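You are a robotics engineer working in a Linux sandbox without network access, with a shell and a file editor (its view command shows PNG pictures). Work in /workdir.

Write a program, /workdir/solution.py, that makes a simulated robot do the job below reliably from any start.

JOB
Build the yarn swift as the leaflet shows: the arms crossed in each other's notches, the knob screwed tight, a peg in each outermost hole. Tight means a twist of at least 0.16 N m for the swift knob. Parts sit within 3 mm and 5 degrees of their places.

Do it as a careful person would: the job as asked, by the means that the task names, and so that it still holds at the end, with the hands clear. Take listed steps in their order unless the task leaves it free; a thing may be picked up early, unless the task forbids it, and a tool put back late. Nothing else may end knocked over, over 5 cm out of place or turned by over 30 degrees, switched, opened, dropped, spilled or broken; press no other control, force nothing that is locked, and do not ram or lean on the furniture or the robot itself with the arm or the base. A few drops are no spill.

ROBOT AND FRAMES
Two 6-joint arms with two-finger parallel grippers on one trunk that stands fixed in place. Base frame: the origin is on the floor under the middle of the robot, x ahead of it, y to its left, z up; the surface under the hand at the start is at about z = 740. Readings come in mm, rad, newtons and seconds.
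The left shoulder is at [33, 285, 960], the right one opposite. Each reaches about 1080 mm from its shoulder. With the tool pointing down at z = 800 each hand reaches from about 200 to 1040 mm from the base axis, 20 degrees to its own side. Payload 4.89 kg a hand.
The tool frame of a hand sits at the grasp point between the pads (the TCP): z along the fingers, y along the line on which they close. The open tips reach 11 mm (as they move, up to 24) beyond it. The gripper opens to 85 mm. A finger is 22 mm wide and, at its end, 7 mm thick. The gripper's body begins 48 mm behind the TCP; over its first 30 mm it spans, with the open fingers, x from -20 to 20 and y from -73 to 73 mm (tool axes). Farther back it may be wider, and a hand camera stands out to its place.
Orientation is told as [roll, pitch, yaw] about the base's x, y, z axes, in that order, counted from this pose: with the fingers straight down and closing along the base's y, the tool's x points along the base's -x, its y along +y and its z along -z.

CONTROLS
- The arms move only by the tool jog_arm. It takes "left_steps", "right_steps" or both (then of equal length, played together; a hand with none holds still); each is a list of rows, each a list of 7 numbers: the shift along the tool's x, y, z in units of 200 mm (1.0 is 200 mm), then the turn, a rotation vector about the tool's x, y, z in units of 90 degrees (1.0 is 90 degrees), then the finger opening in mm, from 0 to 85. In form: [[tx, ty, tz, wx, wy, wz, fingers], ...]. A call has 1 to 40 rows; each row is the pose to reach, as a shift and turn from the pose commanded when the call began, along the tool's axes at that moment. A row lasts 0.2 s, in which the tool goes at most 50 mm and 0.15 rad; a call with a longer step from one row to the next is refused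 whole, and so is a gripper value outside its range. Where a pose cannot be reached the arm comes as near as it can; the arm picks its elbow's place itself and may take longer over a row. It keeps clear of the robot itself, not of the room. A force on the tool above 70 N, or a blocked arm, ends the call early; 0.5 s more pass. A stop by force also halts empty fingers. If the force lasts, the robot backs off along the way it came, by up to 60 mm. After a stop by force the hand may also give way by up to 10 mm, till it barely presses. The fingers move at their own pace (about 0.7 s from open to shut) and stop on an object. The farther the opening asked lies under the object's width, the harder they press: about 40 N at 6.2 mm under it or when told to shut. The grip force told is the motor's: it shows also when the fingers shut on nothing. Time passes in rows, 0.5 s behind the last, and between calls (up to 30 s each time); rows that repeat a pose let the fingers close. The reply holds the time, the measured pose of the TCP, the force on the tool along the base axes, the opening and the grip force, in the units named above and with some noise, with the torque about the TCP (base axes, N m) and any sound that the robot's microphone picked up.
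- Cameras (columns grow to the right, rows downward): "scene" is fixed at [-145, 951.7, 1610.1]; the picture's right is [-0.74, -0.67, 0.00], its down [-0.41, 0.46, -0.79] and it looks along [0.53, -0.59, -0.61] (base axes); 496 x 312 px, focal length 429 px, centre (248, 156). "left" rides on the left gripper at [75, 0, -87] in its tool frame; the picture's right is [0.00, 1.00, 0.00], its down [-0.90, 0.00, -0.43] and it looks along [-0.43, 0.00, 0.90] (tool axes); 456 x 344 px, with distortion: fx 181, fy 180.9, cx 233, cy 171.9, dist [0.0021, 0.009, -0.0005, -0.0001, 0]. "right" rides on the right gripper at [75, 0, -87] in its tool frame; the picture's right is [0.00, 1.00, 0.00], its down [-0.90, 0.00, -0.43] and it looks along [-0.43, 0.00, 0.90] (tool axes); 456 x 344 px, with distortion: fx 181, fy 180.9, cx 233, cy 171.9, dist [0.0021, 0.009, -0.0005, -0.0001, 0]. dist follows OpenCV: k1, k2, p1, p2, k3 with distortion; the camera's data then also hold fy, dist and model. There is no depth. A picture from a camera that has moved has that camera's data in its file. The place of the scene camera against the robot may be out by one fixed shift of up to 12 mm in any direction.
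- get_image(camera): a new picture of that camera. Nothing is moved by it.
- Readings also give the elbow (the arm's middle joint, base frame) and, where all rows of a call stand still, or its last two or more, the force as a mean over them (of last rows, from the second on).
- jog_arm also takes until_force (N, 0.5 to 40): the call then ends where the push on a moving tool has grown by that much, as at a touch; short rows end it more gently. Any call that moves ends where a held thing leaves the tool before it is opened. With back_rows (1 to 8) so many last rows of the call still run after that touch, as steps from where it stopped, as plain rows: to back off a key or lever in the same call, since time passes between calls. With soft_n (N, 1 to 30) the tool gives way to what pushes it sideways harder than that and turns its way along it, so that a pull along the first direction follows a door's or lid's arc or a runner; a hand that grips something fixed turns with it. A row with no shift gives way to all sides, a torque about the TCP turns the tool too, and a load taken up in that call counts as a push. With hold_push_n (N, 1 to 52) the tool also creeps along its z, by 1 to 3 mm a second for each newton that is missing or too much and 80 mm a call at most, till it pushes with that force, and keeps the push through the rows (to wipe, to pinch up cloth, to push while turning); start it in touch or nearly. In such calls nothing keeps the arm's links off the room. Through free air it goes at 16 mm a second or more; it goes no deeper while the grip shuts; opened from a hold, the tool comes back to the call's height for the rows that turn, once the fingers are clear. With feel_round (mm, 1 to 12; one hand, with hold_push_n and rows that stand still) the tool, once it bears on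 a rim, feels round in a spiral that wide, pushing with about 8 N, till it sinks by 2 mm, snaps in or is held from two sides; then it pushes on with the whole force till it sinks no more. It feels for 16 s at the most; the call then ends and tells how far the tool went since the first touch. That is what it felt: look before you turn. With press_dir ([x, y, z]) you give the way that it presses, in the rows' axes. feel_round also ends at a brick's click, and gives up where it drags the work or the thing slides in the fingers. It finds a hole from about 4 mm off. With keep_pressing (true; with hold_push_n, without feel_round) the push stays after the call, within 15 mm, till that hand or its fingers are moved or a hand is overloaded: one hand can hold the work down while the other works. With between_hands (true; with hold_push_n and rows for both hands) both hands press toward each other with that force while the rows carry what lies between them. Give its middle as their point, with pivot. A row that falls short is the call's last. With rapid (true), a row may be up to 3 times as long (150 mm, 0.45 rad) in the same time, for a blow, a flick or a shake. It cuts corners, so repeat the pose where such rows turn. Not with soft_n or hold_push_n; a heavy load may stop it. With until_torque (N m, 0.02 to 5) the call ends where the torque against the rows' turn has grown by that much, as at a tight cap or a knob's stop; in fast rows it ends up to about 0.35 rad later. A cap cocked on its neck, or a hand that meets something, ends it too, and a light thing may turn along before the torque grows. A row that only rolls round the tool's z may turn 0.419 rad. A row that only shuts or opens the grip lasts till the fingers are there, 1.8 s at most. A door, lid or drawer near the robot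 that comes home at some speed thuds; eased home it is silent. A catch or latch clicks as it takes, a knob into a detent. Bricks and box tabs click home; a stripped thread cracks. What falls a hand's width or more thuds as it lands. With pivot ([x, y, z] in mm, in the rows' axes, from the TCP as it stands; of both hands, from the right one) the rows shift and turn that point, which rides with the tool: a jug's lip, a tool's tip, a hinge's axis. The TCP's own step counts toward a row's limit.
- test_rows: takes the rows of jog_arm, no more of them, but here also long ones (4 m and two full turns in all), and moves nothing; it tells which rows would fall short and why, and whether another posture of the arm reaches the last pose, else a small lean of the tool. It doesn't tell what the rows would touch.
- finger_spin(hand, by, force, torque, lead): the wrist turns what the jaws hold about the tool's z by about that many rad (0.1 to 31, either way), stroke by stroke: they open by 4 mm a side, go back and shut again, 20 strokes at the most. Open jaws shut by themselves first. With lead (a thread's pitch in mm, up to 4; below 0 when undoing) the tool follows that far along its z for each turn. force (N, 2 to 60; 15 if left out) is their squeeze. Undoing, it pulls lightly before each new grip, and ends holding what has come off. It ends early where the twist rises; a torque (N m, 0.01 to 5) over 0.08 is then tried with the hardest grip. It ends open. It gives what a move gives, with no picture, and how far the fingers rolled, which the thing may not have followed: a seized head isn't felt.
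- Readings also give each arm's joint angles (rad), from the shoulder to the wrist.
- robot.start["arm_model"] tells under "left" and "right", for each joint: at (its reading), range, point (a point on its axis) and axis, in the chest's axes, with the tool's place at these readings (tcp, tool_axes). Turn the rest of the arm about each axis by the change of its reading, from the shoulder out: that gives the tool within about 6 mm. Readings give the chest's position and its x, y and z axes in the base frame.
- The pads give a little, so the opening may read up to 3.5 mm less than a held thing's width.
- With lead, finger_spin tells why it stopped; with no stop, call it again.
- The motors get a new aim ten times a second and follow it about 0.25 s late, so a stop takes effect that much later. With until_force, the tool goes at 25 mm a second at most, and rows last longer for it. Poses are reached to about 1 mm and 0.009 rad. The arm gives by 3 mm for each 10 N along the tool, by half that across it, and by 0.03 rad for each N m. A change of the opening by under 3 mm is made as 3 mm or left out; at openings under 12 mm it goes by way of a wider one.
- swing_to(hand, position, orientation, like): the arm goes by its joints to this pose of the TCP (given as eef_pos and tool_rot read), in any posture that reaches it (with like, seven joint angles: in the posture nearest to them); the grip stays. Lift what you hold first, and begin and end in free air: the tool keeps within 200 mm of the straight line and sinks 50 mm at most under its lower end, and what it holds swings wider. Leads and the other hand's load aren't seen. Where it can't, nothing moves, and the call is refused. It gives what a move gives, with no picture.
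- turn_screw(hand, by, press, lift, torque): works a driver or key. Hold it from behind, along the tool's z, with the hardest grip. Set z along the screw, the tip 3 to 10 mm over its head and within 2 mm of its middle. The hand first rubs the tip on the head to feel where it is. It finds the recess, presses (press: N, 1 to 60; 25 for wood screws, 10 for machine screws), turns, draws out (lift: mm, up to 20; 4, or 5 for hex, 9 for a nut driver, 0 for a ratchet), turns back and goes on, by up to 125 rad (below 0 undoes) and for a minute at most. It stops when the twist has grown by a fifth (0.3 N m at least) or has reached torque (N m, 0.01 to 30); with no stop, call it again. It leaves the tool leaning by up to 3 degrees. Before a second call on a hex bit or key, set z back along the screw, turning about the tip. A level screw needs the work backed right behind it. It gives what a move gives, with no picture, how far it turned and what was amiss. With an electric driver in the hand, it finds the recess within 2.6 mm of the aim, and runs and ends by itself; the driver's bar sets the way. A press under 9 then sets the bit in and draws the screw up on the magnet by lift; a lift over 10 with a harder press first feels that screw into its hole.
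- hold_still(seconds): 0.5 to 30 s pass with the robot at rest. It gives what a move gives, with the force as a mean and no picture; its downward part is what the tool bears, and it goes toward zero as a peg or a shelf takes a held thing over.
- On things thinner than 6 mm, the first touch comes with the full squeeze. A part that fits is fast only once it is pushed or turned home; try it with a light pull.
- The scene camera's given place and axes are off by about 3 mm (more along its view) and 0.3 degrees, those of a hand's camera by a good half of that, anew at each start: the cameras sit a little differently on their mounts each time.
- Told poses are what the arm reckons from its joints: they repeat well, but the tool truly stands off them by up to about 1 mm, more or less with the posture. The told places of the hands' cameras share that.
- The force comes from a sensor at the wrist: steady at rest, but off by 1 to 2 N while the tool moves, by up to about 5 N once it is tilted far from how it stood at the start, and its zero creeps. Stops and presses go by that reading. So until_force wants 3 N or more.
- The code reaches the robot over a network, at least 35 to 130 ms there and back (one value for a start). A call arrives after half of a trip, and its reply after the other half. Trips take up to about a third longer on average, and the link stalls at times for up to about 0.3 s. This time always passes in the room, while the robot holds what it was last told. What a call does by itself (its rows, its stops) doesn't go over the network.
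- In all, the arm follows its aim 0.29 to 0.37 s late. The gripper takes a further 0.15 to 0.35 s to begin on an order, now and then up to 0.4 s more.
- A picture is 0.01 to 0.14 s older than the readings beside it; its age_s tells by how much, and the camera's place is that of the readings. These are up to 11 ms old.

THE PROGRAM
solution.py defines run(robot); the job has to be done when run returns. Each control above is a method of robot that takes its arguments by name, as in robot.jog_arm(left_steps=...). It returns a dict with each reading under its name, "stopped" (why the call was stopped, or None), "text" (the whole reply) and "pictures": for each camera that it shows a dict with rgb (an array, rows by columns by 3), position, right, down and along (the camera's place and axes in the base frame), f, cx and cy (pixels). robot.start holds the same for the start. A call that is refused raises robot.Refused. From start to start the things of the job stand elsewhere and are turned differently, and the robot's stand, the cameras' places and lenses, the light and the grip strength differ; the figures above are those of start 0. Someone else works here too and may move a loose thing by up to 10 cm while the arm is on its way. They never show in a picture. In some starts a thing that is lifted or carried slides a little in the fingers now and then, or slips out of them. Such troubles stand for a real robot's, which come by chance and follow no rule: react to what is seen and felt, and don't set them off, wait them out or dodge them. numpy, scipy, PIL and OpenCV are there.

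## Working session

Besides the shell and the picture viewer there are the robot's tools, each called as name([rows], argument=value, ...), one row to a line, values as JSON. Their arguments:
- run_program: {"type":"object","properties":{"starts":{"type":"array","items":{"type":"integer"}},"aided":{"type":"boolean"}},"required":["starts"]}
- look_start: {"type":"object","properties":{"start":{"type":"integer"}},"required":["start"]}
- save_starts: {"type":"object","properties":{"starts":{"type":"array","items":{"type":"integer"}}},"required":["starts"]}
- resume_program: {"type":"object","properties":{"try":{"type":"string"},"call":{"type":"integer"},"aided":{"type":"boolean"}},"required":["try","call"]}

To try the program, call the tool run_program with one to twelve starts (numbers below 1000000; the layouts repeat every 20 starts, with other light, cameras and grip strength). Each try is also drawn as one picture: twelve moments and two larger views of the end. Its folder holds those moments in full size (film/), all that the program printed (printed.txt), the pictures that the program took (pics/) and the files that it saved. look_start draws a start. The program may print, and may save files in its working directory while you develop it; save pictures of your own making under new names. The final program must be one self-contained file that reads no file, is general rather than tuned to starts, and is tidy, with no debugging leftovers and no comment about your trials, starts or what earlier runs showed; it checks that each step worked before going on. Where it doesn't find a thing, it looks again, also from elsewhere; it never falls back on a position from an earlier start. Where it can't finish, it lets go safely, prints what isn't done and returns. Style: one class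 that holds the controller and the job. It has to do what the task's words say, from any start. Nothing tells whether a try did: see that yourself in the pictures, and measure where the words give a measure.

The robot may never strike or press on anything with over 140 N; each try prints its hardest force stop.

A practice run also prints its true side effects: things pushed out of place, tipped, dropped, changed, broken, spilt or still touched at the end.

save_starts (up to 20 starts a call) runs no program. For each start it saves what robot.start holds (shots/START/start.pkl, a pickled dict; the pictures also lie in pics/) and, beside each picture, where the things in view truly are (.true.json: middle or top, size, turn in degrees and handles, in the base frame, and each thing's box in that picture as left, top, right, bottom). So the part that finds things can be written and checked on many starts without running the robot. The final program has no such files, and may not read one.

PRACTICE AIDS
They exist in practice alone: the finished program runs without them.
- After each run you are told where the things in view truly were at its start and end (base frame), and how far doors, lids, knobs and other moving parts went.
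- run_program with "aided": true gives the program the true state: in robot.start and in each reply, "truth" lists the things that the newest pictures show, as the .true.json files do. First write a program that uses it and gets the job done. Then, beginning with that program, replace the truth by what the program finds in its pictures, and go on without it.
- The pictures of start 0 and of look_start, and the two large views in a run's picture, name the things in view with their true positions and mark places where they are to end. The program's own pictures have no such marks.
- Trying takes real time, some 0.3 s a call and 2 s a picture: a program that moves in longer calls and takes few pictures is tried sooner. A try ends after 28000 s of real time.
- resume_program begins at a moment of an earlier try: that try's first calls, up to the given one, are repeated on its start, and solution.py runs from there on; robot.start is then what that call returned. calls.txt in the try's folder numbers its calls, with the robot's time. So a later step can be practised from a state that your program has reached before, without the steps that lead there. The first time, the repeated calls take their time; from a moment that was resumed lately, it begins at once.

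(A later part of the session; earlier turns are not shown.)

```bash
cd /workdir; sed -n 900,1170p src/c_job.py
```

```text
        bars = np.array([bar_cost(direction) for direction in directions])
        total = cost + bars + np.roll(bars, len(yaws) // 2, axis=0)
        total += [3 * nearness("upper", 45, direction) for direction in directions]
        turn, site = np.unravel_index(total.argmin(), total.shape)
        print("plan", np.round(here), np.round(sites[site]), np.degrees(yaws[turn]), round(total.min(), 1))  #D
        self.direction = yaws[turn]
        return sites[site]

    def stand_foot(self):
        """Calibrates both cameras on the foot and stands it where the cross has room."""
        for hand in HANDS:
            if hand not in self.calibrated:
                self.calibrate(hand)
            site = self.plan(movable=True)
            if np.linalg.norm(site - self.at["foot"][:2, 3]) > 5:
                carrier = "left" if hand == "left" else self.hand_for("foot")
                self.pick(carrier, "foot")
                goals = [level(*site, TABLE, yaw) @ inverse(self.load[carrier].pose) for yaw in WRIST_YAWS]
                goal, _ = self.choose(carrier, goals, self.obstacles(), 20)
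                self.travel(carrier, raised(goal, 16))
                self.feel(carrier, raised(goal, -1), 8)
                self.release(carrier)
                self.locate(carrier, "foot")

    def hole(self, carrier, side):
        """The pose of a peg in the outermost hole at one end of an arm."""
        return level(*place(self.at[carrier], (side * PEG_RADIUS, 0, 18 - PEG_DEPTH)))

    def seat(self, name):
        """The pose that a part is to have on the swift."""
        if name in PEGS:
            return self.hole(*self.holes[name])
        yaw = self.direction if name == "lower" else yaw_of(self.at["lower"]) + np.pi / 2 if name == "upper" else 0
        return level(*self.at["foot"][:2, 3], TABLE + SEATS[name], yaw)

    def carrier(self, name):
        """The arm whose direction decides a part's seat, if any."""
        return self.holes[name][0] if name in PEGS else "lower" if name == "upper" else None

    def find_swift(self, hand, view, arm):
        """Measures the foot, and an arm on it if one is named; looks from higher up if they have moved."""
        for attempt in range(3):
            foot_seen = self.find_foot(view)
            if self.find_arm(view, arm) if arm and (foot_seen or not attempt) else foot_seen:
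                return
            self.move(hand, at_least(self.aim[hand], 1000))
            view = self.check_load(hand) if self.load[hand] else self.look(hand)
            rough = self.spot([view], "foot", self.at["foot"][:2, 3], 150)
            if rough.score > 0.3:
                self.note("foot", rough.pose)
        self.astray.add("foot")
        raise Setback("the swift is not where it was")

    def seatings(self, name, held):
        """The tool poses that would bring a held part to its seat."""
        if name in ARMS:
            return [self.seat(name) @ level(0, 0, 0, flip) @ inverse(held) for flip in (0, np.pi)]
        tool = self.seat(name) @ inverse(held)
        return [self.seat(name) @ level(0, 0, 0, yaw - yaw_of(tool)) @ inverse(held) for yaw in WRIST_YAWS]

    def hiding(self, tool):
        """A cost for a tool pose at a peg hole that grows as the gripper comes between the camera and the hub."""
        ahead = place(inverse(level(*tool[:3, 3], yaw_of(tool))), self.at["foot"][:3, 3])[0] / PEG_RADIUS
        return 30 * max(ahead - 0.15, 0) + 4 * max(-ahead - 0.6, 0)

    def insert(self, hand):
        """Lowers the load onto its seat by touch, aiming anew by a picture for each try."""
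        load = self.load[hand]
        name = load.name
        height = PEG_DEPTH + 9 if name in PEGS else SPINDLE_TOP + 6 - SEATS[name]
        force, allowed = (4, 3) if name in PEGS else (6, 2) if name == "knob" else (10, 4)
        beneath = ("foot", "bush", "washer") + (() if name in ARMS else ARMS)
        nudges = [(0, 0), (0, 0), (1.2, 0), (-1.2, 0), (2.4, 0), (-2.4, 0), (0, 1), (0, -1)]
        for _ in range(12):
            goals = self.seatings(name, load.pose)
            costs = np.array([self.hiding(goal) for goal in goals]) if name in PEGS else 0.0
            goal, _ = self.choose(hand, goals, self.obstacles(*beneath), height + 40, costs)
            self.travel(hand, raised(goal, height))
            view = self.check_load(hand)
            if load.quality < 0.8 * shape_of(name).quality:
                raise Setback(f"the {name} was not made out in the fingers")
            self.find_swift(hand, view, self.carrier(name))
            goal = min(self.seatings(name, load.pose), key=lambda pose: abs(yaw_of(pose) - yaw_of(goal)))
            print("correction", np.round(raised(goal, height)[:3, 3] - self.aim[hand][:3, 3], 1))  #D
            if distance(raised(goal, height), self.aim[hand]) > 5:
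                continue
            goal = pose_of(place(level(0, 0, 0, yaw_of(goal)), (*nudges.pop(0), 0))) @ goal
            self.move(hand, raised(goal, height))
            for _ in range(1 if name in PEGS else 3):
                short = self.feel(hand, raised(goal, -1.5), force) - 1.5
                print("short", round(short, 1), self.reading[hand + "_ft_force"], bool(self.reading["stopped"]))  #D
                if not allowed <= short < height - 11:
                    break
            if short < allowed and (name not in PEGS or self.in_hole(hand, name)):
                return
            self.move(hand, raised(self.aim[hand], height - short), stride=10)
            if not nudges:
                break
        raise Setback(f"the {name} would not go into its place")

    def in_hole(self, hand, peg):
        """Whether a lowered peg went into its hole rather than pushing the arm's end down."""
        carrier, side = self.holes[peg]
        pose = self.measured(hand) @ self.load[hand].pose
        view = masked(self.without(self.look(hand), self.done - {"foot", "bush", carrier}), SHAPES["peg"].pieces, pose)
        found = fit([view], SHAPES[carrier], self.at[carrier], (0.7, 0.7, 0.4, 0.01, 0.03, 0.02), 6)
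        offset = place(inverse(found.pose) @ pose, (0, 0, 0)) - (side * PEG_RADIUS, 0, 18 - PEG_DEPTH)
        print("in hole", np.round(offset, 1), round(found.quality, 2))  #D
        return found.quality > 0.6 and np.linalg.norm(offset[:2]) < 4 and offset[2] < 6

    def count_pegs(self):
        """Looks which holes hold a peg; the pegs that are still to come get the other ones."""
        hand = self.nearest_hand(self.at["foot"][:2, 3])
        views = self.circle(hand, *self.at["foot"][:2, 3], [(yaw, 290, 0) for yaw in (1.3, -1.3, 0)])
        self.find_swift(hand, self.look(hand), "upper")
        filled = [self.holes[peg] for peg in PEGS if shows_peg(views, self.seat(peg))]
        print("pegs counted", len(filled))  #D
        self.holes = dict(zip(PEGS, sorted(self.holes.values(), key=lambda hole: hole not in filled)))
        for peg in PEGS:
            if self.holes[peg] in filled:
                self.note(peg, self.seat(peg))
                self.done.add(peg)
            elif peg in self.done:
                self.astray.add(peg)
                self.done.remove(peg)

    def sits(self, hand, name, height=None):
        """Checks in a picture, or a second one, that a part sits on its seat."""
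        shape = shape_of(name)
        for turn in (0, 1.2):
            seat, yaw = self.seat(name), yaw_of(self.aim[hand])
            over = place(seat, shape.hold * UP + UP * (shape.depth + 65))
            goals = [downward(*over, wrapped(yaw + side * turn)) for side in (-1, 1)] + [downward(*over)]
            self.travel(hand, self.choose(hand, goals, self.obstacles(name), 0, np.array([0, 0, 30]))[0])
            view = self.look(hand)
            self.find_swift(hand, masked(view, shape.pieces, seat), self.carrier(name))
            seat = self.seat(name) if height is None else level(*seat[:2, 3], TABLE + height)
            found = fit([view], shape, seat, (1.5, 1.5, 3, 0.02, 0.02, 0.02), 4)
            offset = (found.pose - seat)[:3, 3]
            print(name, "sits", np.round(offset, 1), round(np.degrees(tilt_of(found.pose)), 1), round(found.quality, 2))  #D
            in_place = np.linalg.norm(offset[:2]) < 3 and abs(offset[2]) < 3.6 and tilt_of(found.pose) < 0.08
            if in_place and found.quality > 0.85 * shape.quality:
                self.note(name, level(*seat[:3, 3], yaw_of(found.pose)))
                return True
        return False

    def recover(self, name):
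        """Finds a part that has gone astray. Returns whether it has fallen right onto its seat."""
        with suppress(Setback):
            if np.linalg.norm((self.at[name] - self.seat(name))[:2, 3]) < 12 and self.sits(usual_hand(name), name):
                return True
        if "foot" in self.astray:
            self.search("foot")
        self.search(name)
        return distance(self.at[name], self.seat(name)) < 4 and self.sits(usual_hand(name), name)

    def add(self, name, again):
        """Fetches a part and puts it on its seat."""
        if name in self.astray and self.recover(name):
            return
        if name == "lower":
            self.plan(movable=False)
        hand = self.hand_for(name)
        if name in PEGS:
            self.turn_cross(hand, lambda turn: -strain(hand, (self.swing(turn) @ self.seat(name))[:2, 3], 30 * again))
        self.pick(hand, name)
        while name in ARMS and quarters_of(DOWN @ self.load[hand].pose) and well_held(name, self.load[hand].pose):
            self.pass_over(hand)
            hand = other_hand(hand)
        if name != self.next_step() or not well_held(name, self.load[hand].pose):
            raise Setback(f"the {name} has to be laid down first")
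        self.insert(hand)
        self.release(hand)
        if not self.sits(hand, name):
            self.astray.add(name)
            raise Setback(f"the {name} does not sit on its seat")

    def tighten(self):
        """Screws the knob down till the twist rises, and checks that it has gone home."""
        hand, shape = "right", SHAPES["knob"]
        x, y, z = self.at["knob"][:3, 3]
        grip = shape.hold[2] + shape.depth
        self.travel(hand, downward(x, y, z + grip + 40), shape.width + WIDE_PLAY)
        self.feel(hand, downward(x, y, z + grip), 6)
        spun = 0.0
        while spun < 50:
            self.reading = self.robot.finger_spin(hand=hand, by=8.4 if spun < 30 else 4.2, force=15,
                                                  torque=KNOB_TORQUE, lead=THREAD_PITCH)
            self.aim[hand], self.opening[hand] = self.measured(hand), self.reading[hand + "_opening"]
            spun += self.reading["fingers rolled"]
            reason = self.reading["stopped"] or ""
            print("spin", round(spun, 1), self.reading[hand + "_eef_pos"], self.reading[hand + "_tool_rot"], reason)  #D
            if reason:
                break
            height = max(z - spun * THREAD_PITCH / (2 * np.pi), TABLE + KNOB_HOME)
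            self.move(hand, downward(x, y, height + grip, yaw_of(self.aim[hand])))
        self.move(hand, opening=shape.width + WIDE_PLAY)
        self.move(hand, raised(self.aim[hand], 65))
        if not self.sits(hand, "knob", KNOB_HOME):
            if not self.sits(hand, "knob", (KNOB_HOME + SEATS["knob"]) / 2 + 1):
                self.done.remove("knob")
                self.astray.add("knob")
            raise Setback("the knob has not gone home")
        if "torque asked" not in reason:
            raise Setback("the knob is not tight")
        self.find_swift(hand, self.look(hand), "upper")
        self.holes = dict(zip(PEGS, sorted(HOLES, key=lambda hole: -distance(self.hole(*hole), self.at["block"]))))

    def do(self, step, again):
        """Takes one step, after clearing up what an attempt that failed has left."""
        for hand in HANDS:
            if self.load[hand]:
                self.put_down(hand)
        if self.clutter is None:
            self.take_stock()
        if "foot" in self.astray:
            self.search("foot")
        if step == "last look" or step in PEGS and again:
            self.count_pegs()
            if step != self.next_step():
                return
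        if step == "foot":
            self.stand_foot()
        elif step == "tightening":
            self.tighten()
        elif step != "last look":
            self.add(step, again)
        self.done.add(step)

    def next_step(self):
        return next((step for step in STEPS if step not in self.done), None)

    def attempt(self, action, *arguments):
        """Carries out an action. Returns what went wrong, or None."""
        try:
            action(*arguments)
        except (Setback, self.robot.Refused, ValueError, cv2.error) as trouble:
            print("SETBACK", *arguments[:1], trouble)  #D
            if not isinstance(trouble, Setback): _tb.print_exc(file=__import__("sys").stdout)  #D
            return trouble
        return None

    def lower_load(self, hand):
        """Sets the load down on whatever is under it."""
        self.feel(hand, raised(self.aim[hand], -self.headroom(hand, self.aim[hand])), 4)
        self.release(hand)

    def withdraw(self, hand):
        """Lays down what the hand holds and takes the hand clear of the work."""
        for way in (self.put_down, self.lower_load):
            if self.load[hand]:
                self.attempt(way, hand)
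        if self.attempt(self.park, hand):
            self.attempt(self.move, hand, at_least(self.aim[hand], 1040))

    def build(self):
        """Takes the steps in their order, each till it has worked or has been tried often enough."""
        tries, trouble = [], None
        while (step := self.next_step()) and tries.count(step) < TRIES:
            trouble = self.attempt(self.do, step, step in tries) or trouble
            tries.append(step)
        for hand in HANDS:
            self.withdraw(hand)
        if step:
            print("Stopped:", trouble or "the pegs do not stay in")
            print("Not done:", ", ".join(step for step in STEPS if step not in self.done))


def run(robot):
    SwiftBuilder(robot).build()
```

```bash
cd /workdir; sed -n 120,150p runs/035_start259/log.txt | cut -c1-220; echo ...;  sed -n 205,240p runs/035_start259/log.txt | cut -c1-220; cat dev/t_show2.py
```

```text
upper seen [ 0.2 -0.2 -0.1] -0.1 0.95
correction [ 0.2 -0.5 -1.7]
short -0.8 [-0.2, 0.5, 0.7] False
v65rc333 in hole [-0.5 -0.1  1.1] 0.98
v66rc338 foot seen [587.2 -48. ] 0.87
upper seen [ 0.3 -0.6 -0. ] 0.0 0.92
peg 3 sits [ 0.4 -0.6 -0.6] 0.4 0.97
-- peg 4 t 576.8 call 338
turn cross 0.0 3.0 3.0
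grasp [ 687. -332.  822.] -0.0 0.0 34.3 v67rc343 block measured [ 710.7 -394.1  740. ] 0.99
grasp [ 687. -331.  822.] -0.0 0.0 34.3 v68rc346 block measured [ 710.7 -393.9  740. ] 0.99
draw out [0. 0. 0.]
  DROP peg 4 2 9
SETBACK peg 4 the peg 4 is not in the fingers
-- peg 4 t 598.5 call 354
v69rc358 v70rc362 v71rc366 v72rc367 foot seen [587.1 -47.9] 1.0
upper seen [ 0.6 -0.1 -0.1] -0.1 1.0
shares [1. 1. 1.] shares [1. 1.] shares [1. 1. 1.] shares [0. 0.] pegs counted 3
v73rc371 v74rc375 upper seen [ 0.1 -0.1 -0. ] -0.2 1.0
stage near peg 4 searched [ 601. -266.  740.] 0.94
v75rc379 v76rc383 v77rc387 peg 4 identified [ 649.4 -298.2  747.2] [-0.83  0.56  0.02] 0.99
turn cross 0.0 3.0 3.0
grasp [ 600. -264.  766.] -0.6 -1.55 20.6 v78rc392 peg 4 measured [ 649.8 -298.6  747.2] 0.97
grasp [ 600. -265.  766.] -0.6 -1.55 20.6 turn cross 0.0 -11.9 -11.9
v79rc443 peg 4 measured [ 650.  -298.5  747.2] 0.95
draw out [0. 0. 0.]
SETBACK peg 4 the peg 4 has to be laid down first
-- peg 4 t 656.6 call 448
v80rc458 v81rc462 v82rc466 v83rc467 foot seen [586.8 -48. ] 1.0
upper seen [ 0.6 -0.2 -0.1] 0.1 0.99
shares [1. 1. 1.] shares [1. 1.] shares [1. 1. 1.] shares [0. 0.] pegs counted 3
...
v131lc1027 v132lc1031 stage near peg 4 searched [631. -85. 758.] 0.0
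shares [] v133lc1035 v134rc1037 v135rc1039 v136lc1041 v137rc1043 v138lc1045 stage table peg 4 searched [ 592. -508.  740.] 0.9
v139rc1051 v140rc1055 v141rc1059 peg 4 identified [ 543.5 -536.3  746.9] [0.87 0.49 0.02] 0.98
turn cross 0.0 3.0 3.0
grasp [ 596. -507.  766.] 0.51 1.55 65.9 v142rc1064 peg 4 measured [ 544.  -535.9  746.9] 0.98
grasp [ 596. -507.  766.] 0.51 1.55 66.0 turn cross -0.6 -11.0 -7.5
v143rc1117 foot seen [ 656.5 -223.5] 0.99
upper seen [ 0.3  0.1 -0. ] -0.0 0.99
v144rc1120 foot seen [ 656.8 -223.3] 0.99
upper seen [0.4 0.1 0. ] -0.0 0.99
v145rc1126 foot seen [ 656.9 -223.2] 0.97
upper seen [ 0.3 -0.7  0.1] 1.6 1.0
grasp [ 601. -504.  766.] 0.51 0.75 24.3 v146rc1130 peg 4 measured [ 543.7 -536.   746.9] 0.97
grasp [ 601. -504.  766.] 0.51 0.75 24.5 v147rc1133 peg 4 measured [ 544.8 -535.6  746.9] 0.99
draw out [0. 0. 0.]
v148rc1142 peg 4 in hand [-0.2  0.2  0.9] 0.68 [-0.6  0.2  1.1] [-39.7  -0.1] 0.82
foot seen [ 656.9 -223.2] 0.0
lower seen [ 0.6 -0.6  0.2] 1.4 0.99
correction [-5.7  0.4  0.4]
v149rc1146 peg 4 in hand [-0.  -0.   0.4] 0.76 [ 0.7 -0.1 -1.7] [-42.6   0.1] 0.85
foot seen [ 656.9 -223.2] 0.0
lower seen [ 0.4 -0.9  0.2] 0.0 0.97
correction [-0.4 -0.2  0.4]
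short -0.8 [2.7, 0.6, -1.3] False
v150rc1149 in hole [0.4 0.1 0.3] 0.98
v151rc1155 foot seen [ 656.5 -223.2] 0.99
lower seen [ 0.9 -0.7 -0. ] 0.0 0.99
peg 4 sits [ 0.4  0.2 -1.2] 0.2 1.0
-- last look t 1118.9 call 1155
v152rc1159 v153rc1163 v154rc1167 v155rc1168 foot seen [ 655.9 -223.6] 0.99
upper seen [ 0.7 -0.3 -0.1] -1.0 0.99
shares [1.   1.   0.89] shares [1. 1.] shares [1. 1.] shares [1. 1. 1.] pegs counted 4
END t 1135.6 12
import sys; exec(open('/workdir/dev/tv.py').read())
ims=[]
for a in sys.argv[1:]:
    r,n=a.split(':'); v=loadr(glob.glob(f'/workdir/runs/{r}/v{int(n):03d}.pkl')[0]); d=v.d
    items=[(shape_of(k),p) for k,p in d.at.items() if shape_of(k).pieces and k not in d.astray]
    if d.load: items.append((shape_of(d.load['name']),d.tool@d.load['pose']))
    S=1.3; im=cv2.resize(v.raw,None,fx=S,fy=S,interpolation=cv2.INTER_CUBIC)
    for sh,p in items:
        try:
            for q in outline(v,sh,p)[1][::2]: im[int((q[1]+.5)*S),int((q[0]+.5)*S)]=(255,0,0)
        except Exception as e: pass
    cv2.putText(im,a,(5,18),0,.6,(255,255,0),2); ims.append(im)
sheet(ims,3)
```

```bash
cd /workdir; python3 dev/t_show2.py 035_start259:101 035_start259:102 035_start259:103 035_start259:104 035_start259:105 035_start259:109 035_start259:110 035_start259:111 035_start259:114; sed -n 735,765p runs/035_start259/calls.txt | cut -c1-200; cat src/b_shapes.py | sed -n 1,190p
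```

```text
735 824.3 s test_rows
736 824.4 s test_rows
737 824.6 s test_rows
738 824.7 s test_rows
739 824.8 s test_rows
740 825.0 s test_rows
741 825.1 s test_rows
742 829.5 s jog_arm
743 829.6 s get_image
744 830.8 s jog_arm
745 833.8 s jog_arm
746 835.1 s jog_arm
747 836.6 s jog_arm
748 836.8 s test_rows
749 838.6 s test_rows
750 839.8 s jog_arm
751 842.2 s jog_arm
752 843.5 s jog_arm
753 845.0 s jog_arm
754 845.1 s test_rows
755 845.2 s test_rows
756 845.3 s test_rows
757 845.4 s get_image
758 845.6 s test_rows
759 845.7 s test_rows
760 845.8 s test_rows
761 845.9 s get_image
762 846.1 s test_rows
763 846.2 s test_rows
764 846.3 s test_rows
765 846.5 s test_rows


# ---------------------------------------------------------------- the things

def round_pattern(colour, radius, z, inner=0.0):
    spots = np.vstack([ring(r, z, count=24) for r in np.linspace(inner + 3, radius - 3, 4)])
    return [(colour, 1.0, spots), (colour, -1.0, np.vstack([ring(radius + 7, z), ring(radius + 11, z)]))]


def bar_pattern(colour, length, width, z):
    xs, ys = np.arange(4 - length / 2, length / 2, 8), np.arange(4 - width / 2, width / 2, 5)
    return [(colour, 1.0, lattice(xs, ys, [z])),
            (colour, -0.5, lattice(xs, [-width / 2 - 9, width / 2 + 9], [z])),
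            (colour, -0.5, lattice(np.outer((-1, 1), length / 2 + np.array([6, 10, 14])).ravel(), ys, [z]))]


def block_pattern(sockets):
    """The peg block with a peg standing in each of these sockets."""
    pattern = [(colour, weight / 2, spots) for colour, weight, spots in bar_pattern("brown", 180, 60, 20)]
    for z in (50, 75, 100):
        pattern += [("red", 0.25, lattice(sockets, [-2, 0, 2], [z])),
                    ("red", -0.25, lattice(np.add.outer(sockets, (-22.5, 22.5)).ravel(), [-2, 0, 2], [z]))]
    return pattern


def leaflet_pattern():
    """The leaflet, which leans back from its lower edge."""
    across = np.arange(-200, 201, 10)
    pattern = [("paper", 0.3, lattice([6], across, [12])), ("paper", -0.3, lattice([-12], across, [0]))]
    for z in (25, 60, 100):
        pattern += [("paper", 0.25, lattice([z / 2], np.r_[across[:4], across[::4], across[-4:]], [z])),
                    ("paper", -0.15, lattice([z / 2], [-230, -220, 220, 230], [z]))]
    return pattern


def slab(length, width, *heights):
    return lattice(np.linspace(-length / 2, length / 2, length // 10 + 1),
                   np.linspace(-width / 2, width / 2, width // 10 + 1), heights)


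def thing(colours=(), pieces=(), rims=(), holes=(), spacing=2.5, pattern=None, yaws=(0.0,), bulk=None,
          tilts=(0.0,), axis=(0, 1, 0), quality=0.7, **grasp):
    """What is known of one kind of thing.

    Its look: colours, convex pieces, rims and holes, a pattern to search for at these yaws, and
    the least quality of a true fit. The room it takes (bulk) and the tilts about an axis at which
    it can rest. How it is held: its width, the point that the pads hold, and how far that is beyond the TCP.
    """
    bulk = np.vstack(pieces) if bulk is None else bulk
    return Record(colours=colours, pieces=pieces, rims=rims, holes=holes, spacing=spacing, pattern=pattern, yaws=yaws,
                  bulk=bulk, middle=(bulk.min(0) + bulk.max(0)) / 2, tilts=tilts, axis=np.array(axis),
                  quality=quality, **grasp)


def bore(radius, low, high, x=0.0):
    return ring(radius, low, x, 24), ring(radius, high, x, 24)


def arm(web, offset):
    """An arm whose notch leaves wood between these heights, and that is held so far from its middle."""
    ends = [lattice(xs, (-15, 15), (0, 18)) for xs in ((-180, -15.5), (15.5, 180))]
    holes = [bore(5.3, *web)] + [bore(4.1, 0, 18, x) for x in (-160, -130, -100, 100, 130, 160)]
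    return thing(["beech"], ends + [lattice((-20, 20), (-15, 15), web)], holes=holes, spacing=4,
                 pattern=bar_pattern("beech", 360, 30, 14), yaws=np.radians(np.arange(0, 180, 2)),
                 bulk=slab(360, 30, 0, 18), tilts=(0, np.pi / 2, np.pi), axis=(1, 0, 0), quality=0.84,
                 width=30, hold=(offset, 0, 9), depth=17.5)


SOCKETS = np.array([-67.5, -22.5, 22.5, 67.5])
LEAFLET = lattice([0], np.arange(-210, 211, 15), np.arange(0, 271, 15))
LEAFLET[:, 0] = LEAFLET[:, 2] / 2
SHAPES = {
    "foot": thing(["green"], [lathe((72, 1.5), (72, 9.2), (70.8, 10.9))], spacing=3,
                  pattern=round_pattern("green", 72, 8, inner=30),
                  bulk=lathe((72, 0), (72, 8), (57, 12), (43, 17), (28, 21), (14, 25), (14, 45),
                             (5, 57), (5, 69), (5, 81), (3, 93)),
                  quality=0.55, width=28, hold=(0, 0, 35), depth=15),
    "bush": thing(["grey"], [lathe((17.85, 0), (17.85, 12))], [ring(17.85, 12)], [bore(5.3, 0, 12)], 1.5,
                  round_pattern("white", 18, 12, inner=6), tilts=(0, np.pi / 2), quality=0.6,
                  width=36, hold=(0, 0, 6), depth=19.5),
    "washer": thing(["brass"], [lathe((15.9, 0), (15.9, 5))], [ring(15.9, 5)], [bore(5.3, 0, 5)], 1.5,
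                    round_pattern("brass", 16, 5, inner=6), tilts=(0, np.pi / 2), quality=0.55,
                    width=32, hold=(0, 0, 2.5), depth=21),
    "knob": thing(["black"], [lathe((9.5, 0), (9.5, 16)), lathe((16.8, 16), (16.8, 25.5), (16.2, 27), (14.8, 28))],
                  spacing=1.5, pattern=round_pattern("black", 17, 24), tilts=(0, 1.14, np.pi / 2, np.pi),
                  width=34, hold=(0, 0, 21.5), depth=13.5),
    "peg": thing(["red"], [lathe((2.5, 0), (3.7, 1.5), (3.7, 17)), lathe((6.7, 16), (6.7, 91)),
                           lathe((6.7, 90), (8.5, 95), (8.5, 100), (5, 104))],
                 spacing=1.5, pattern=bar_pattern("red", 100, 14, 7), yaws=np.radians(np.arange(0, 180, 5)),
                 bulk=np.vstack([ring(7, z, count=8) for z in range(0, 105, 8)]), tilts=(1.55,), quality=0.6,
                 width=14, hold=(0, 0, 60), depth=15),
    "lower": arm((0, 9), 0),
    "upper": arm((9, 18), 32),
    "block": thing(["brown"], [lattice((-90, 90), (-30, 30), (0, 23))], spacing=3, pattern=block_pattern(SOCKETS),
                   yaws=np.radians(np.arange(0, 180, 3)), bulk=slab(180, 60, 0, 23)),
    "board": thing(pattern=bar_pattern("brown", 210, 70, 8), yaws=np.radians(np.arange(0, 180, 3)),
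                   bulk=slab(210, 70, 8)),
    "leaflet": thing(pattern=leaflet_pattern(), yaws=np.radians(np.arange(-30, 31, 2)), bulk=LEAFLET),
}


def shape_of(name):
    return SHAPES[name.split()[0]]


def notch_depth(view, pose):
    """How plainly a notch shows on top of an arm: the steps in lightness at both of its edges."""
    steps = []
    for edge in (-15.5, 15.5):
        spots = lattice(edge + np.arange(-7, 7.1), (-11, -9, 9, 11), [18])
        profile = sample(view.colour, project(view, place(pose, spots)))[:, 0].reshape(-1, 4).mean(1)
        steps.append(np.abs(profile[3:] - profile[:-3]).max())
    return np.mean(steps)


def quarters_of(pose):
    """By how many quarter turns an arm is rolled about its length."""
    return round(np.arctan2(pose[2, 1], pose[2, 2]) / (np.pi / 2))


def skew_of(pose):
    """How far an arm is rolled beyond the nearest quarter turn."""
    return wrapped(np.arctan2(pose[2, 1], pose[2, 2]), np.pi / 2)


def rolled(pose, angle):
    """An arm's pose after a roll about its middle line."""
    middle = SHAPES["lower"].middle
    return pose @ pose_of(middle, (angle, 0, 0)) @ pose_of(-middle)


def trace_arm(views, rough):
    """The middle line of an arm that may lean on something, from a level guess, as a pose with x along it.

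    Draws ever closer guesses, keeping those with wood along them and none beside or beyond them.
    """
    woods = [view.clear * (2 * likeness(view.colour, "beech") - 1) for view in views]
    marks = np.r_[np.linspace(-174, 174, 15), -190, 190][:, None]
    mean, spread = np.array([*rough[:2, 3], TABLE + 50, 0, yaw_of(rough)]), np.array([35, 35, 30, 0.25, 0.15])
    draws = np.random.default_rng(0).standard_normal((3000, 5))
    for _ in range(10):
        guesses, scores = mean + spread * draws, 0
        along = Rotation.from_euler("yz", guesses[:, 3:]).apply((1, 0, 0))[:, None]
        line = guesses[:, None, :3] + marks * along
        for view, wood in zip(views, woods):
            across = np.cross(along, line - view.camera[:3, 3])
            across *= 21 / np.linalg.norm(across, axis=-1, keepdims=True)
            on, left, right = (sample(wood, project(view, line + side * across)) for side in (0, -1, 1))
            scores += on[:, :-2].sum(1) + 2 * (on[:, [0, -3]] - on[:, -2:]).sum(1) - (left + right).sum(1) / 2
        best = guesses[np.argsort(scores)[-60:]]
        mean, spread = best.mean(0), 1.3 * best.std(0)
    return level(*mean[:3], mean[4]) @ pose_of(turn=(0, mean[3], 0))


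def fit_arm(views, shape, rough):
    """The best fit for an arm that may lean and may be rolled by any angle."""
    line, fits = trace_arm(views, rough) @ pose_of(-shape.middle), []
    for roll in np.arange(16) * np.pi / 8:
        found = Record(pose=rolled(line, roll))
        for _ in range(2):
            found = fit(views, shape, found.pose, (4, 4, 4, 0.2, 0.03, 0.03), 6, found.pose @ pose_of(shape.middle))
        fits.append(found)
    found = max(fits, key=lambda found: found.quality)
    x, y, z = place(found.pose, shape.middle)
    quarters = quarters_of(found.pose)
    if z < TABLE + 12 + 6 * (quarters % 2):
        yaw = np.arctan2(found.pose[1, 0], found.pose[0, 0])
        found.pose = resting(shape, level(x, y, TABLE, yaw), quarters * np.pi / 2)
    return found


def shows_peg(views, pose):
    """Whether a peg stands at a pose or leans there a little, going by the views that show its shaft."""
    shaft, shares = place(pose, lattice([0], [0], np.arange(30, 96, 4))[:, None] + ring(4, count=6)), []
    for view in views:
        pixels = project(view, shaft)
        seen = sample(view.clear, pixels).min(1) > 0.99
        if seen.sum() > 5:
            shares.append(likeness(sample(view.colour, pixels)[seen], "red").mean(0).max())
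    print("shares", np.round(shares, 2), end=" ")  #D
    return sum(shares) > 0.55 * len(shares)


def resting(shape, where, tilt):
    """The pose of a thing that lies tilted with its middle over a level pose."""
    tilted = pose_of(turn=tilt * shape.axis)
    x, y, _ = place(tilted, shape.middle)
    return where @ pose_of((-x, -y, -place(tilted, shape.bulk)[:, 2].min())) @ tilted
```

View /workdir/dev/a.png

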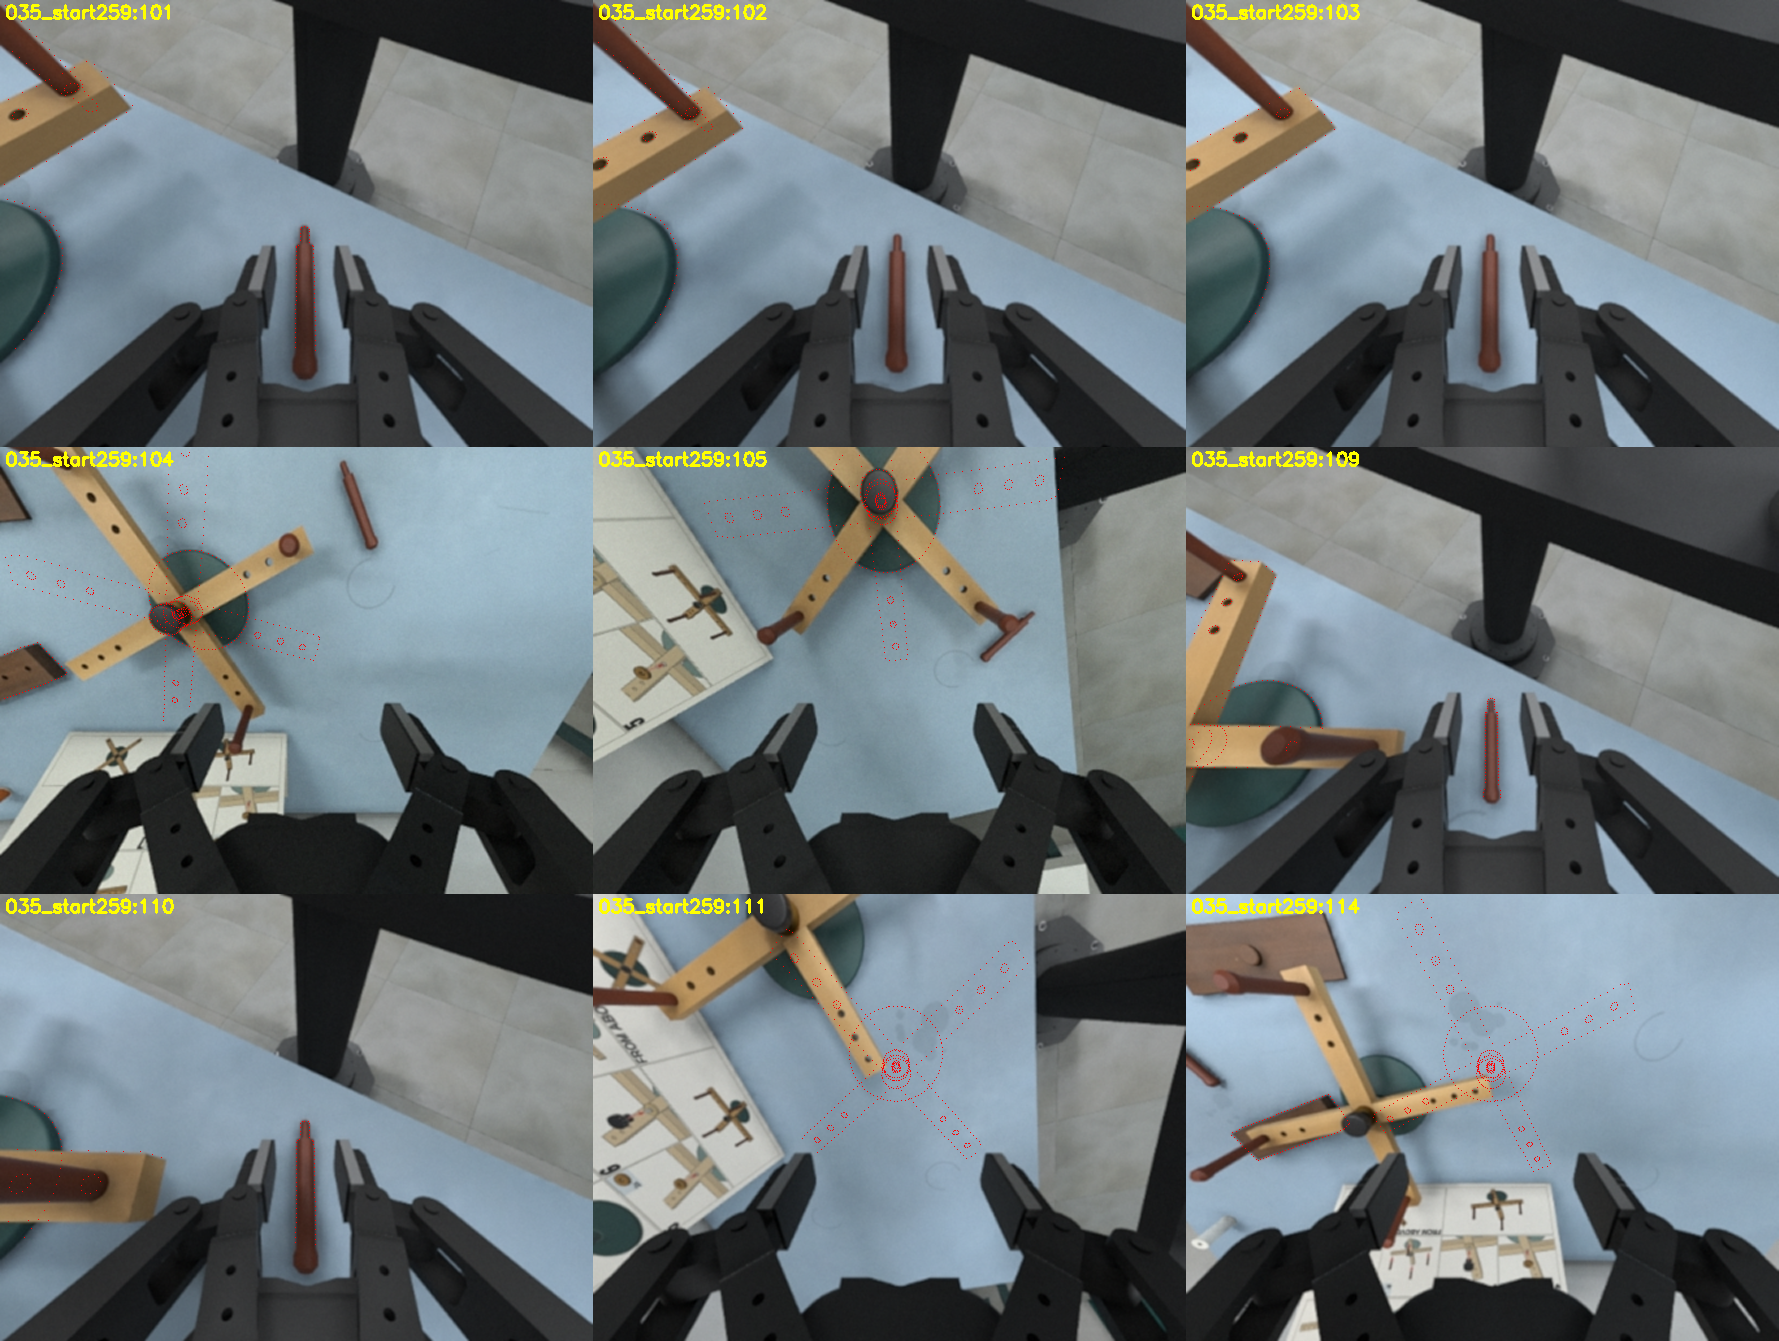

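```bash
cd /workdir; grep -n "knob\|spin\|tighten" runs/035_start258/log.txt | cut -c1-220
```

```text
51:-- knob t 208.4 call 168
52:grasp [ 764. -374.  775.] 0.79 -0.0 31.7 v35rc173 knob measured [ 764.6 -371.1  740.3] 1.0
53:grasp [ 765. -371.  775.] 0.79 -0.0 30.3 v36rc176 knob measured [ 764.6 -370.8  739.8] 1.0
55:  DROP knob 3 12
56:SETBACK knob the knob is not in the fingers
57:-- knob t 228.8 call 184
59:stage near knob searched [ 682. -265.  758.] 0.68
60:v39rc196 v40rc200 v41rc204 knob identified [ 679.4 -265.4  794.9] [ 0.05 -0.23 -0.97] 0.58
61:grasp [ 678. -257.  786.] 1.78 2.58 -6.1 v42rc209 knob measured [ 679.1 -264.9  794.9] 0.96
63:SETBACK knob there is no room to grasp the knob
64:-- knob t 262.3 call 210
66:stage near knob searched [ 681. -277.  758.] 0.57
67:v45rc222 v46rc226 v47rc230 knob identified [ 680.5 -270.2  752.8] [-0.  0.  1.] 0.59
68:grasp [ 676. -271.  796.] 0.26 -0.25 4.4 v48rc235 knob measured [ 680.1 -270.1  751.2] 0.63
70:stage near knob searched [ 681. -278.  758.] 0.6
71:v51rc247 v52rc251 v53rc255 knob identified [ 680.5 -270.3  753. ] [-0. -0.  1.] 0.61
72:grasp [ 688. -270.  788.] -0.0 -0.0 2.3 v54rc259 knob measured [ 679.5 -269.9  752. ] 0.6
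74:v55rc327 knob measured [ 676.4 -267.7  759.1] 0.3
76:v56rc336 knob in hand [-0.4 -0.2 -2.8] 0.29 [-1.7  0.3  3.6] [ 5.7 -0.5] 0.6
81:knob sits [-1.3 -1.2 -4.9] 0.2 0.81
83:knob sits [-0.6  0.1 -3.4] 0.1 0.74
84:-- tightening t 372.5 call 348
85:spin 8.4 [657.6, -107.6, 864.4] [-0.002, 0.002, -2.119] 
86:spin 16.8 [657.6, -108.9, 861.8] [-0.009, -0.004, -1.091] 
87:spin 25.2 [659.1, -108.8, 860.3] [0.007, 0.0, -0.074] 
88:spin 33.6 [658.6, -109.3, 858.6] [-0.009, 0.003, -2.19] 
89:spin 37.8 [658.3, -108.4, 857.0] [-0.005, 0.003, -0.087] 
90:spin 42.0 [656.8, -107.8, 856.4] [0.0, -0.007, -1.135] 
91:  !! 364 finger_spin t 603.7 ['stopped: the grip shut on nothing']
92:spin 43.0 [658.6, -107.9, 853.5] [0.008, -0.005, 0.966] the grip shut on nothing
94:knob sits [-0.1 -0.3 -0.7] 0.0 0.17
96:knob sits [ 0.4 -1.4  1.8] 0.1 0.18
98:knob sits [-0.6 -1.5  0.3] 0.2 0.17
100:knob sits [-0.2 -1.2 -2.8] 0.1 0.18
101:SETBACK tightening the knob has not gone home
102:-- knob t 616.9 call 380
104:knob sits [-0.1  0.3 -0. ] 0.0 0.12
106:knob sits [-0.9 -1.2 -1.1] 0.1 0.18
108:stage near knob searched [684. -73. 812.] 0.77
109:v67rc399 v68rc403 v69rc407 knob identified [694.3 -59.  823.6] [-0.63 -0.65  0.42] 0.93
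110:grasp [674. -80. 842.] -2.34 0.34 13.4 v70rc412 knob measured [694.3 -59.5 823.6] 0.94
111:grasp [675. -81. 842.] -2.31 0.34 15.0 v71rc415 knob measured [694.  -59.5 823.6] 0.93
113:v72rc424 knob in hand [0.1 0.9 0.1] 0.86 [ 0.2  1.3 -0.1] [-19.8  -3.3] 0.98
118:knob sits [ 0.  -0.3  0.8] 0.2 0.94
119:-- tightening t 673.0 call 432
120:spin 8.4 [657.8, -108.5, 862.9] [0.003, -0.008, -2.114] 
121:spin 16.8 [657.6, -108.3, 861.0] [0.007, 0.002, -1.091] 
122:spin 25.2 [657.3, -107.9, 858.5] [-0.016, -0.005, -0.063] 
123:spin 33.6 [657.8, -108.3, 857.9] [-0.007, 0.002, -2.182] 
124:  !! 444 finger_spin t 868.3 ['stopped: the twist at the wrist rose to the torque asked for']
125:spin 36.9 [657.6, -108.3, 857.5] [-0.007, -0.002, -0.035] the twist at the wrist rose to the torque asked for
127:knob sits [-0.  -0.2 -0.2] 0.0 0.87
```

```bash
cd /workdir; sed -n 76,84p runs/035_start258/log.txt | cut -c1-200; python3 dev/t_show2.py 035_start258:41 035_start258:42 035_start258:47 035_start258:48 035_start258:54 035_start258:55 035_start258:56 035_start258:57 035_start258:58
```

```text
v56rc336 knob in hand [-0.4 -0.2 -2.8] 0.29 [-1.7  0.3  3.6] [ 5.7 -0.5] 0.6
foot seen [ 657.8 -108.2] 1.0
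correction [2.2 0.1 3.1]
short -1.3 [-0.3, -0.3, 0.7] False
v57rc344 foot seen [ 658.  -108.5] 1.0
knob sits [-1.3 -1.2 -4.9] 0.2 0.81
v58rc348 foot seen [ 657.9 -108.4] 1.0
knob sits [-0.6  0.1 -3.4] 0.1 0.74
-- tightening t 372.5 call 348
```

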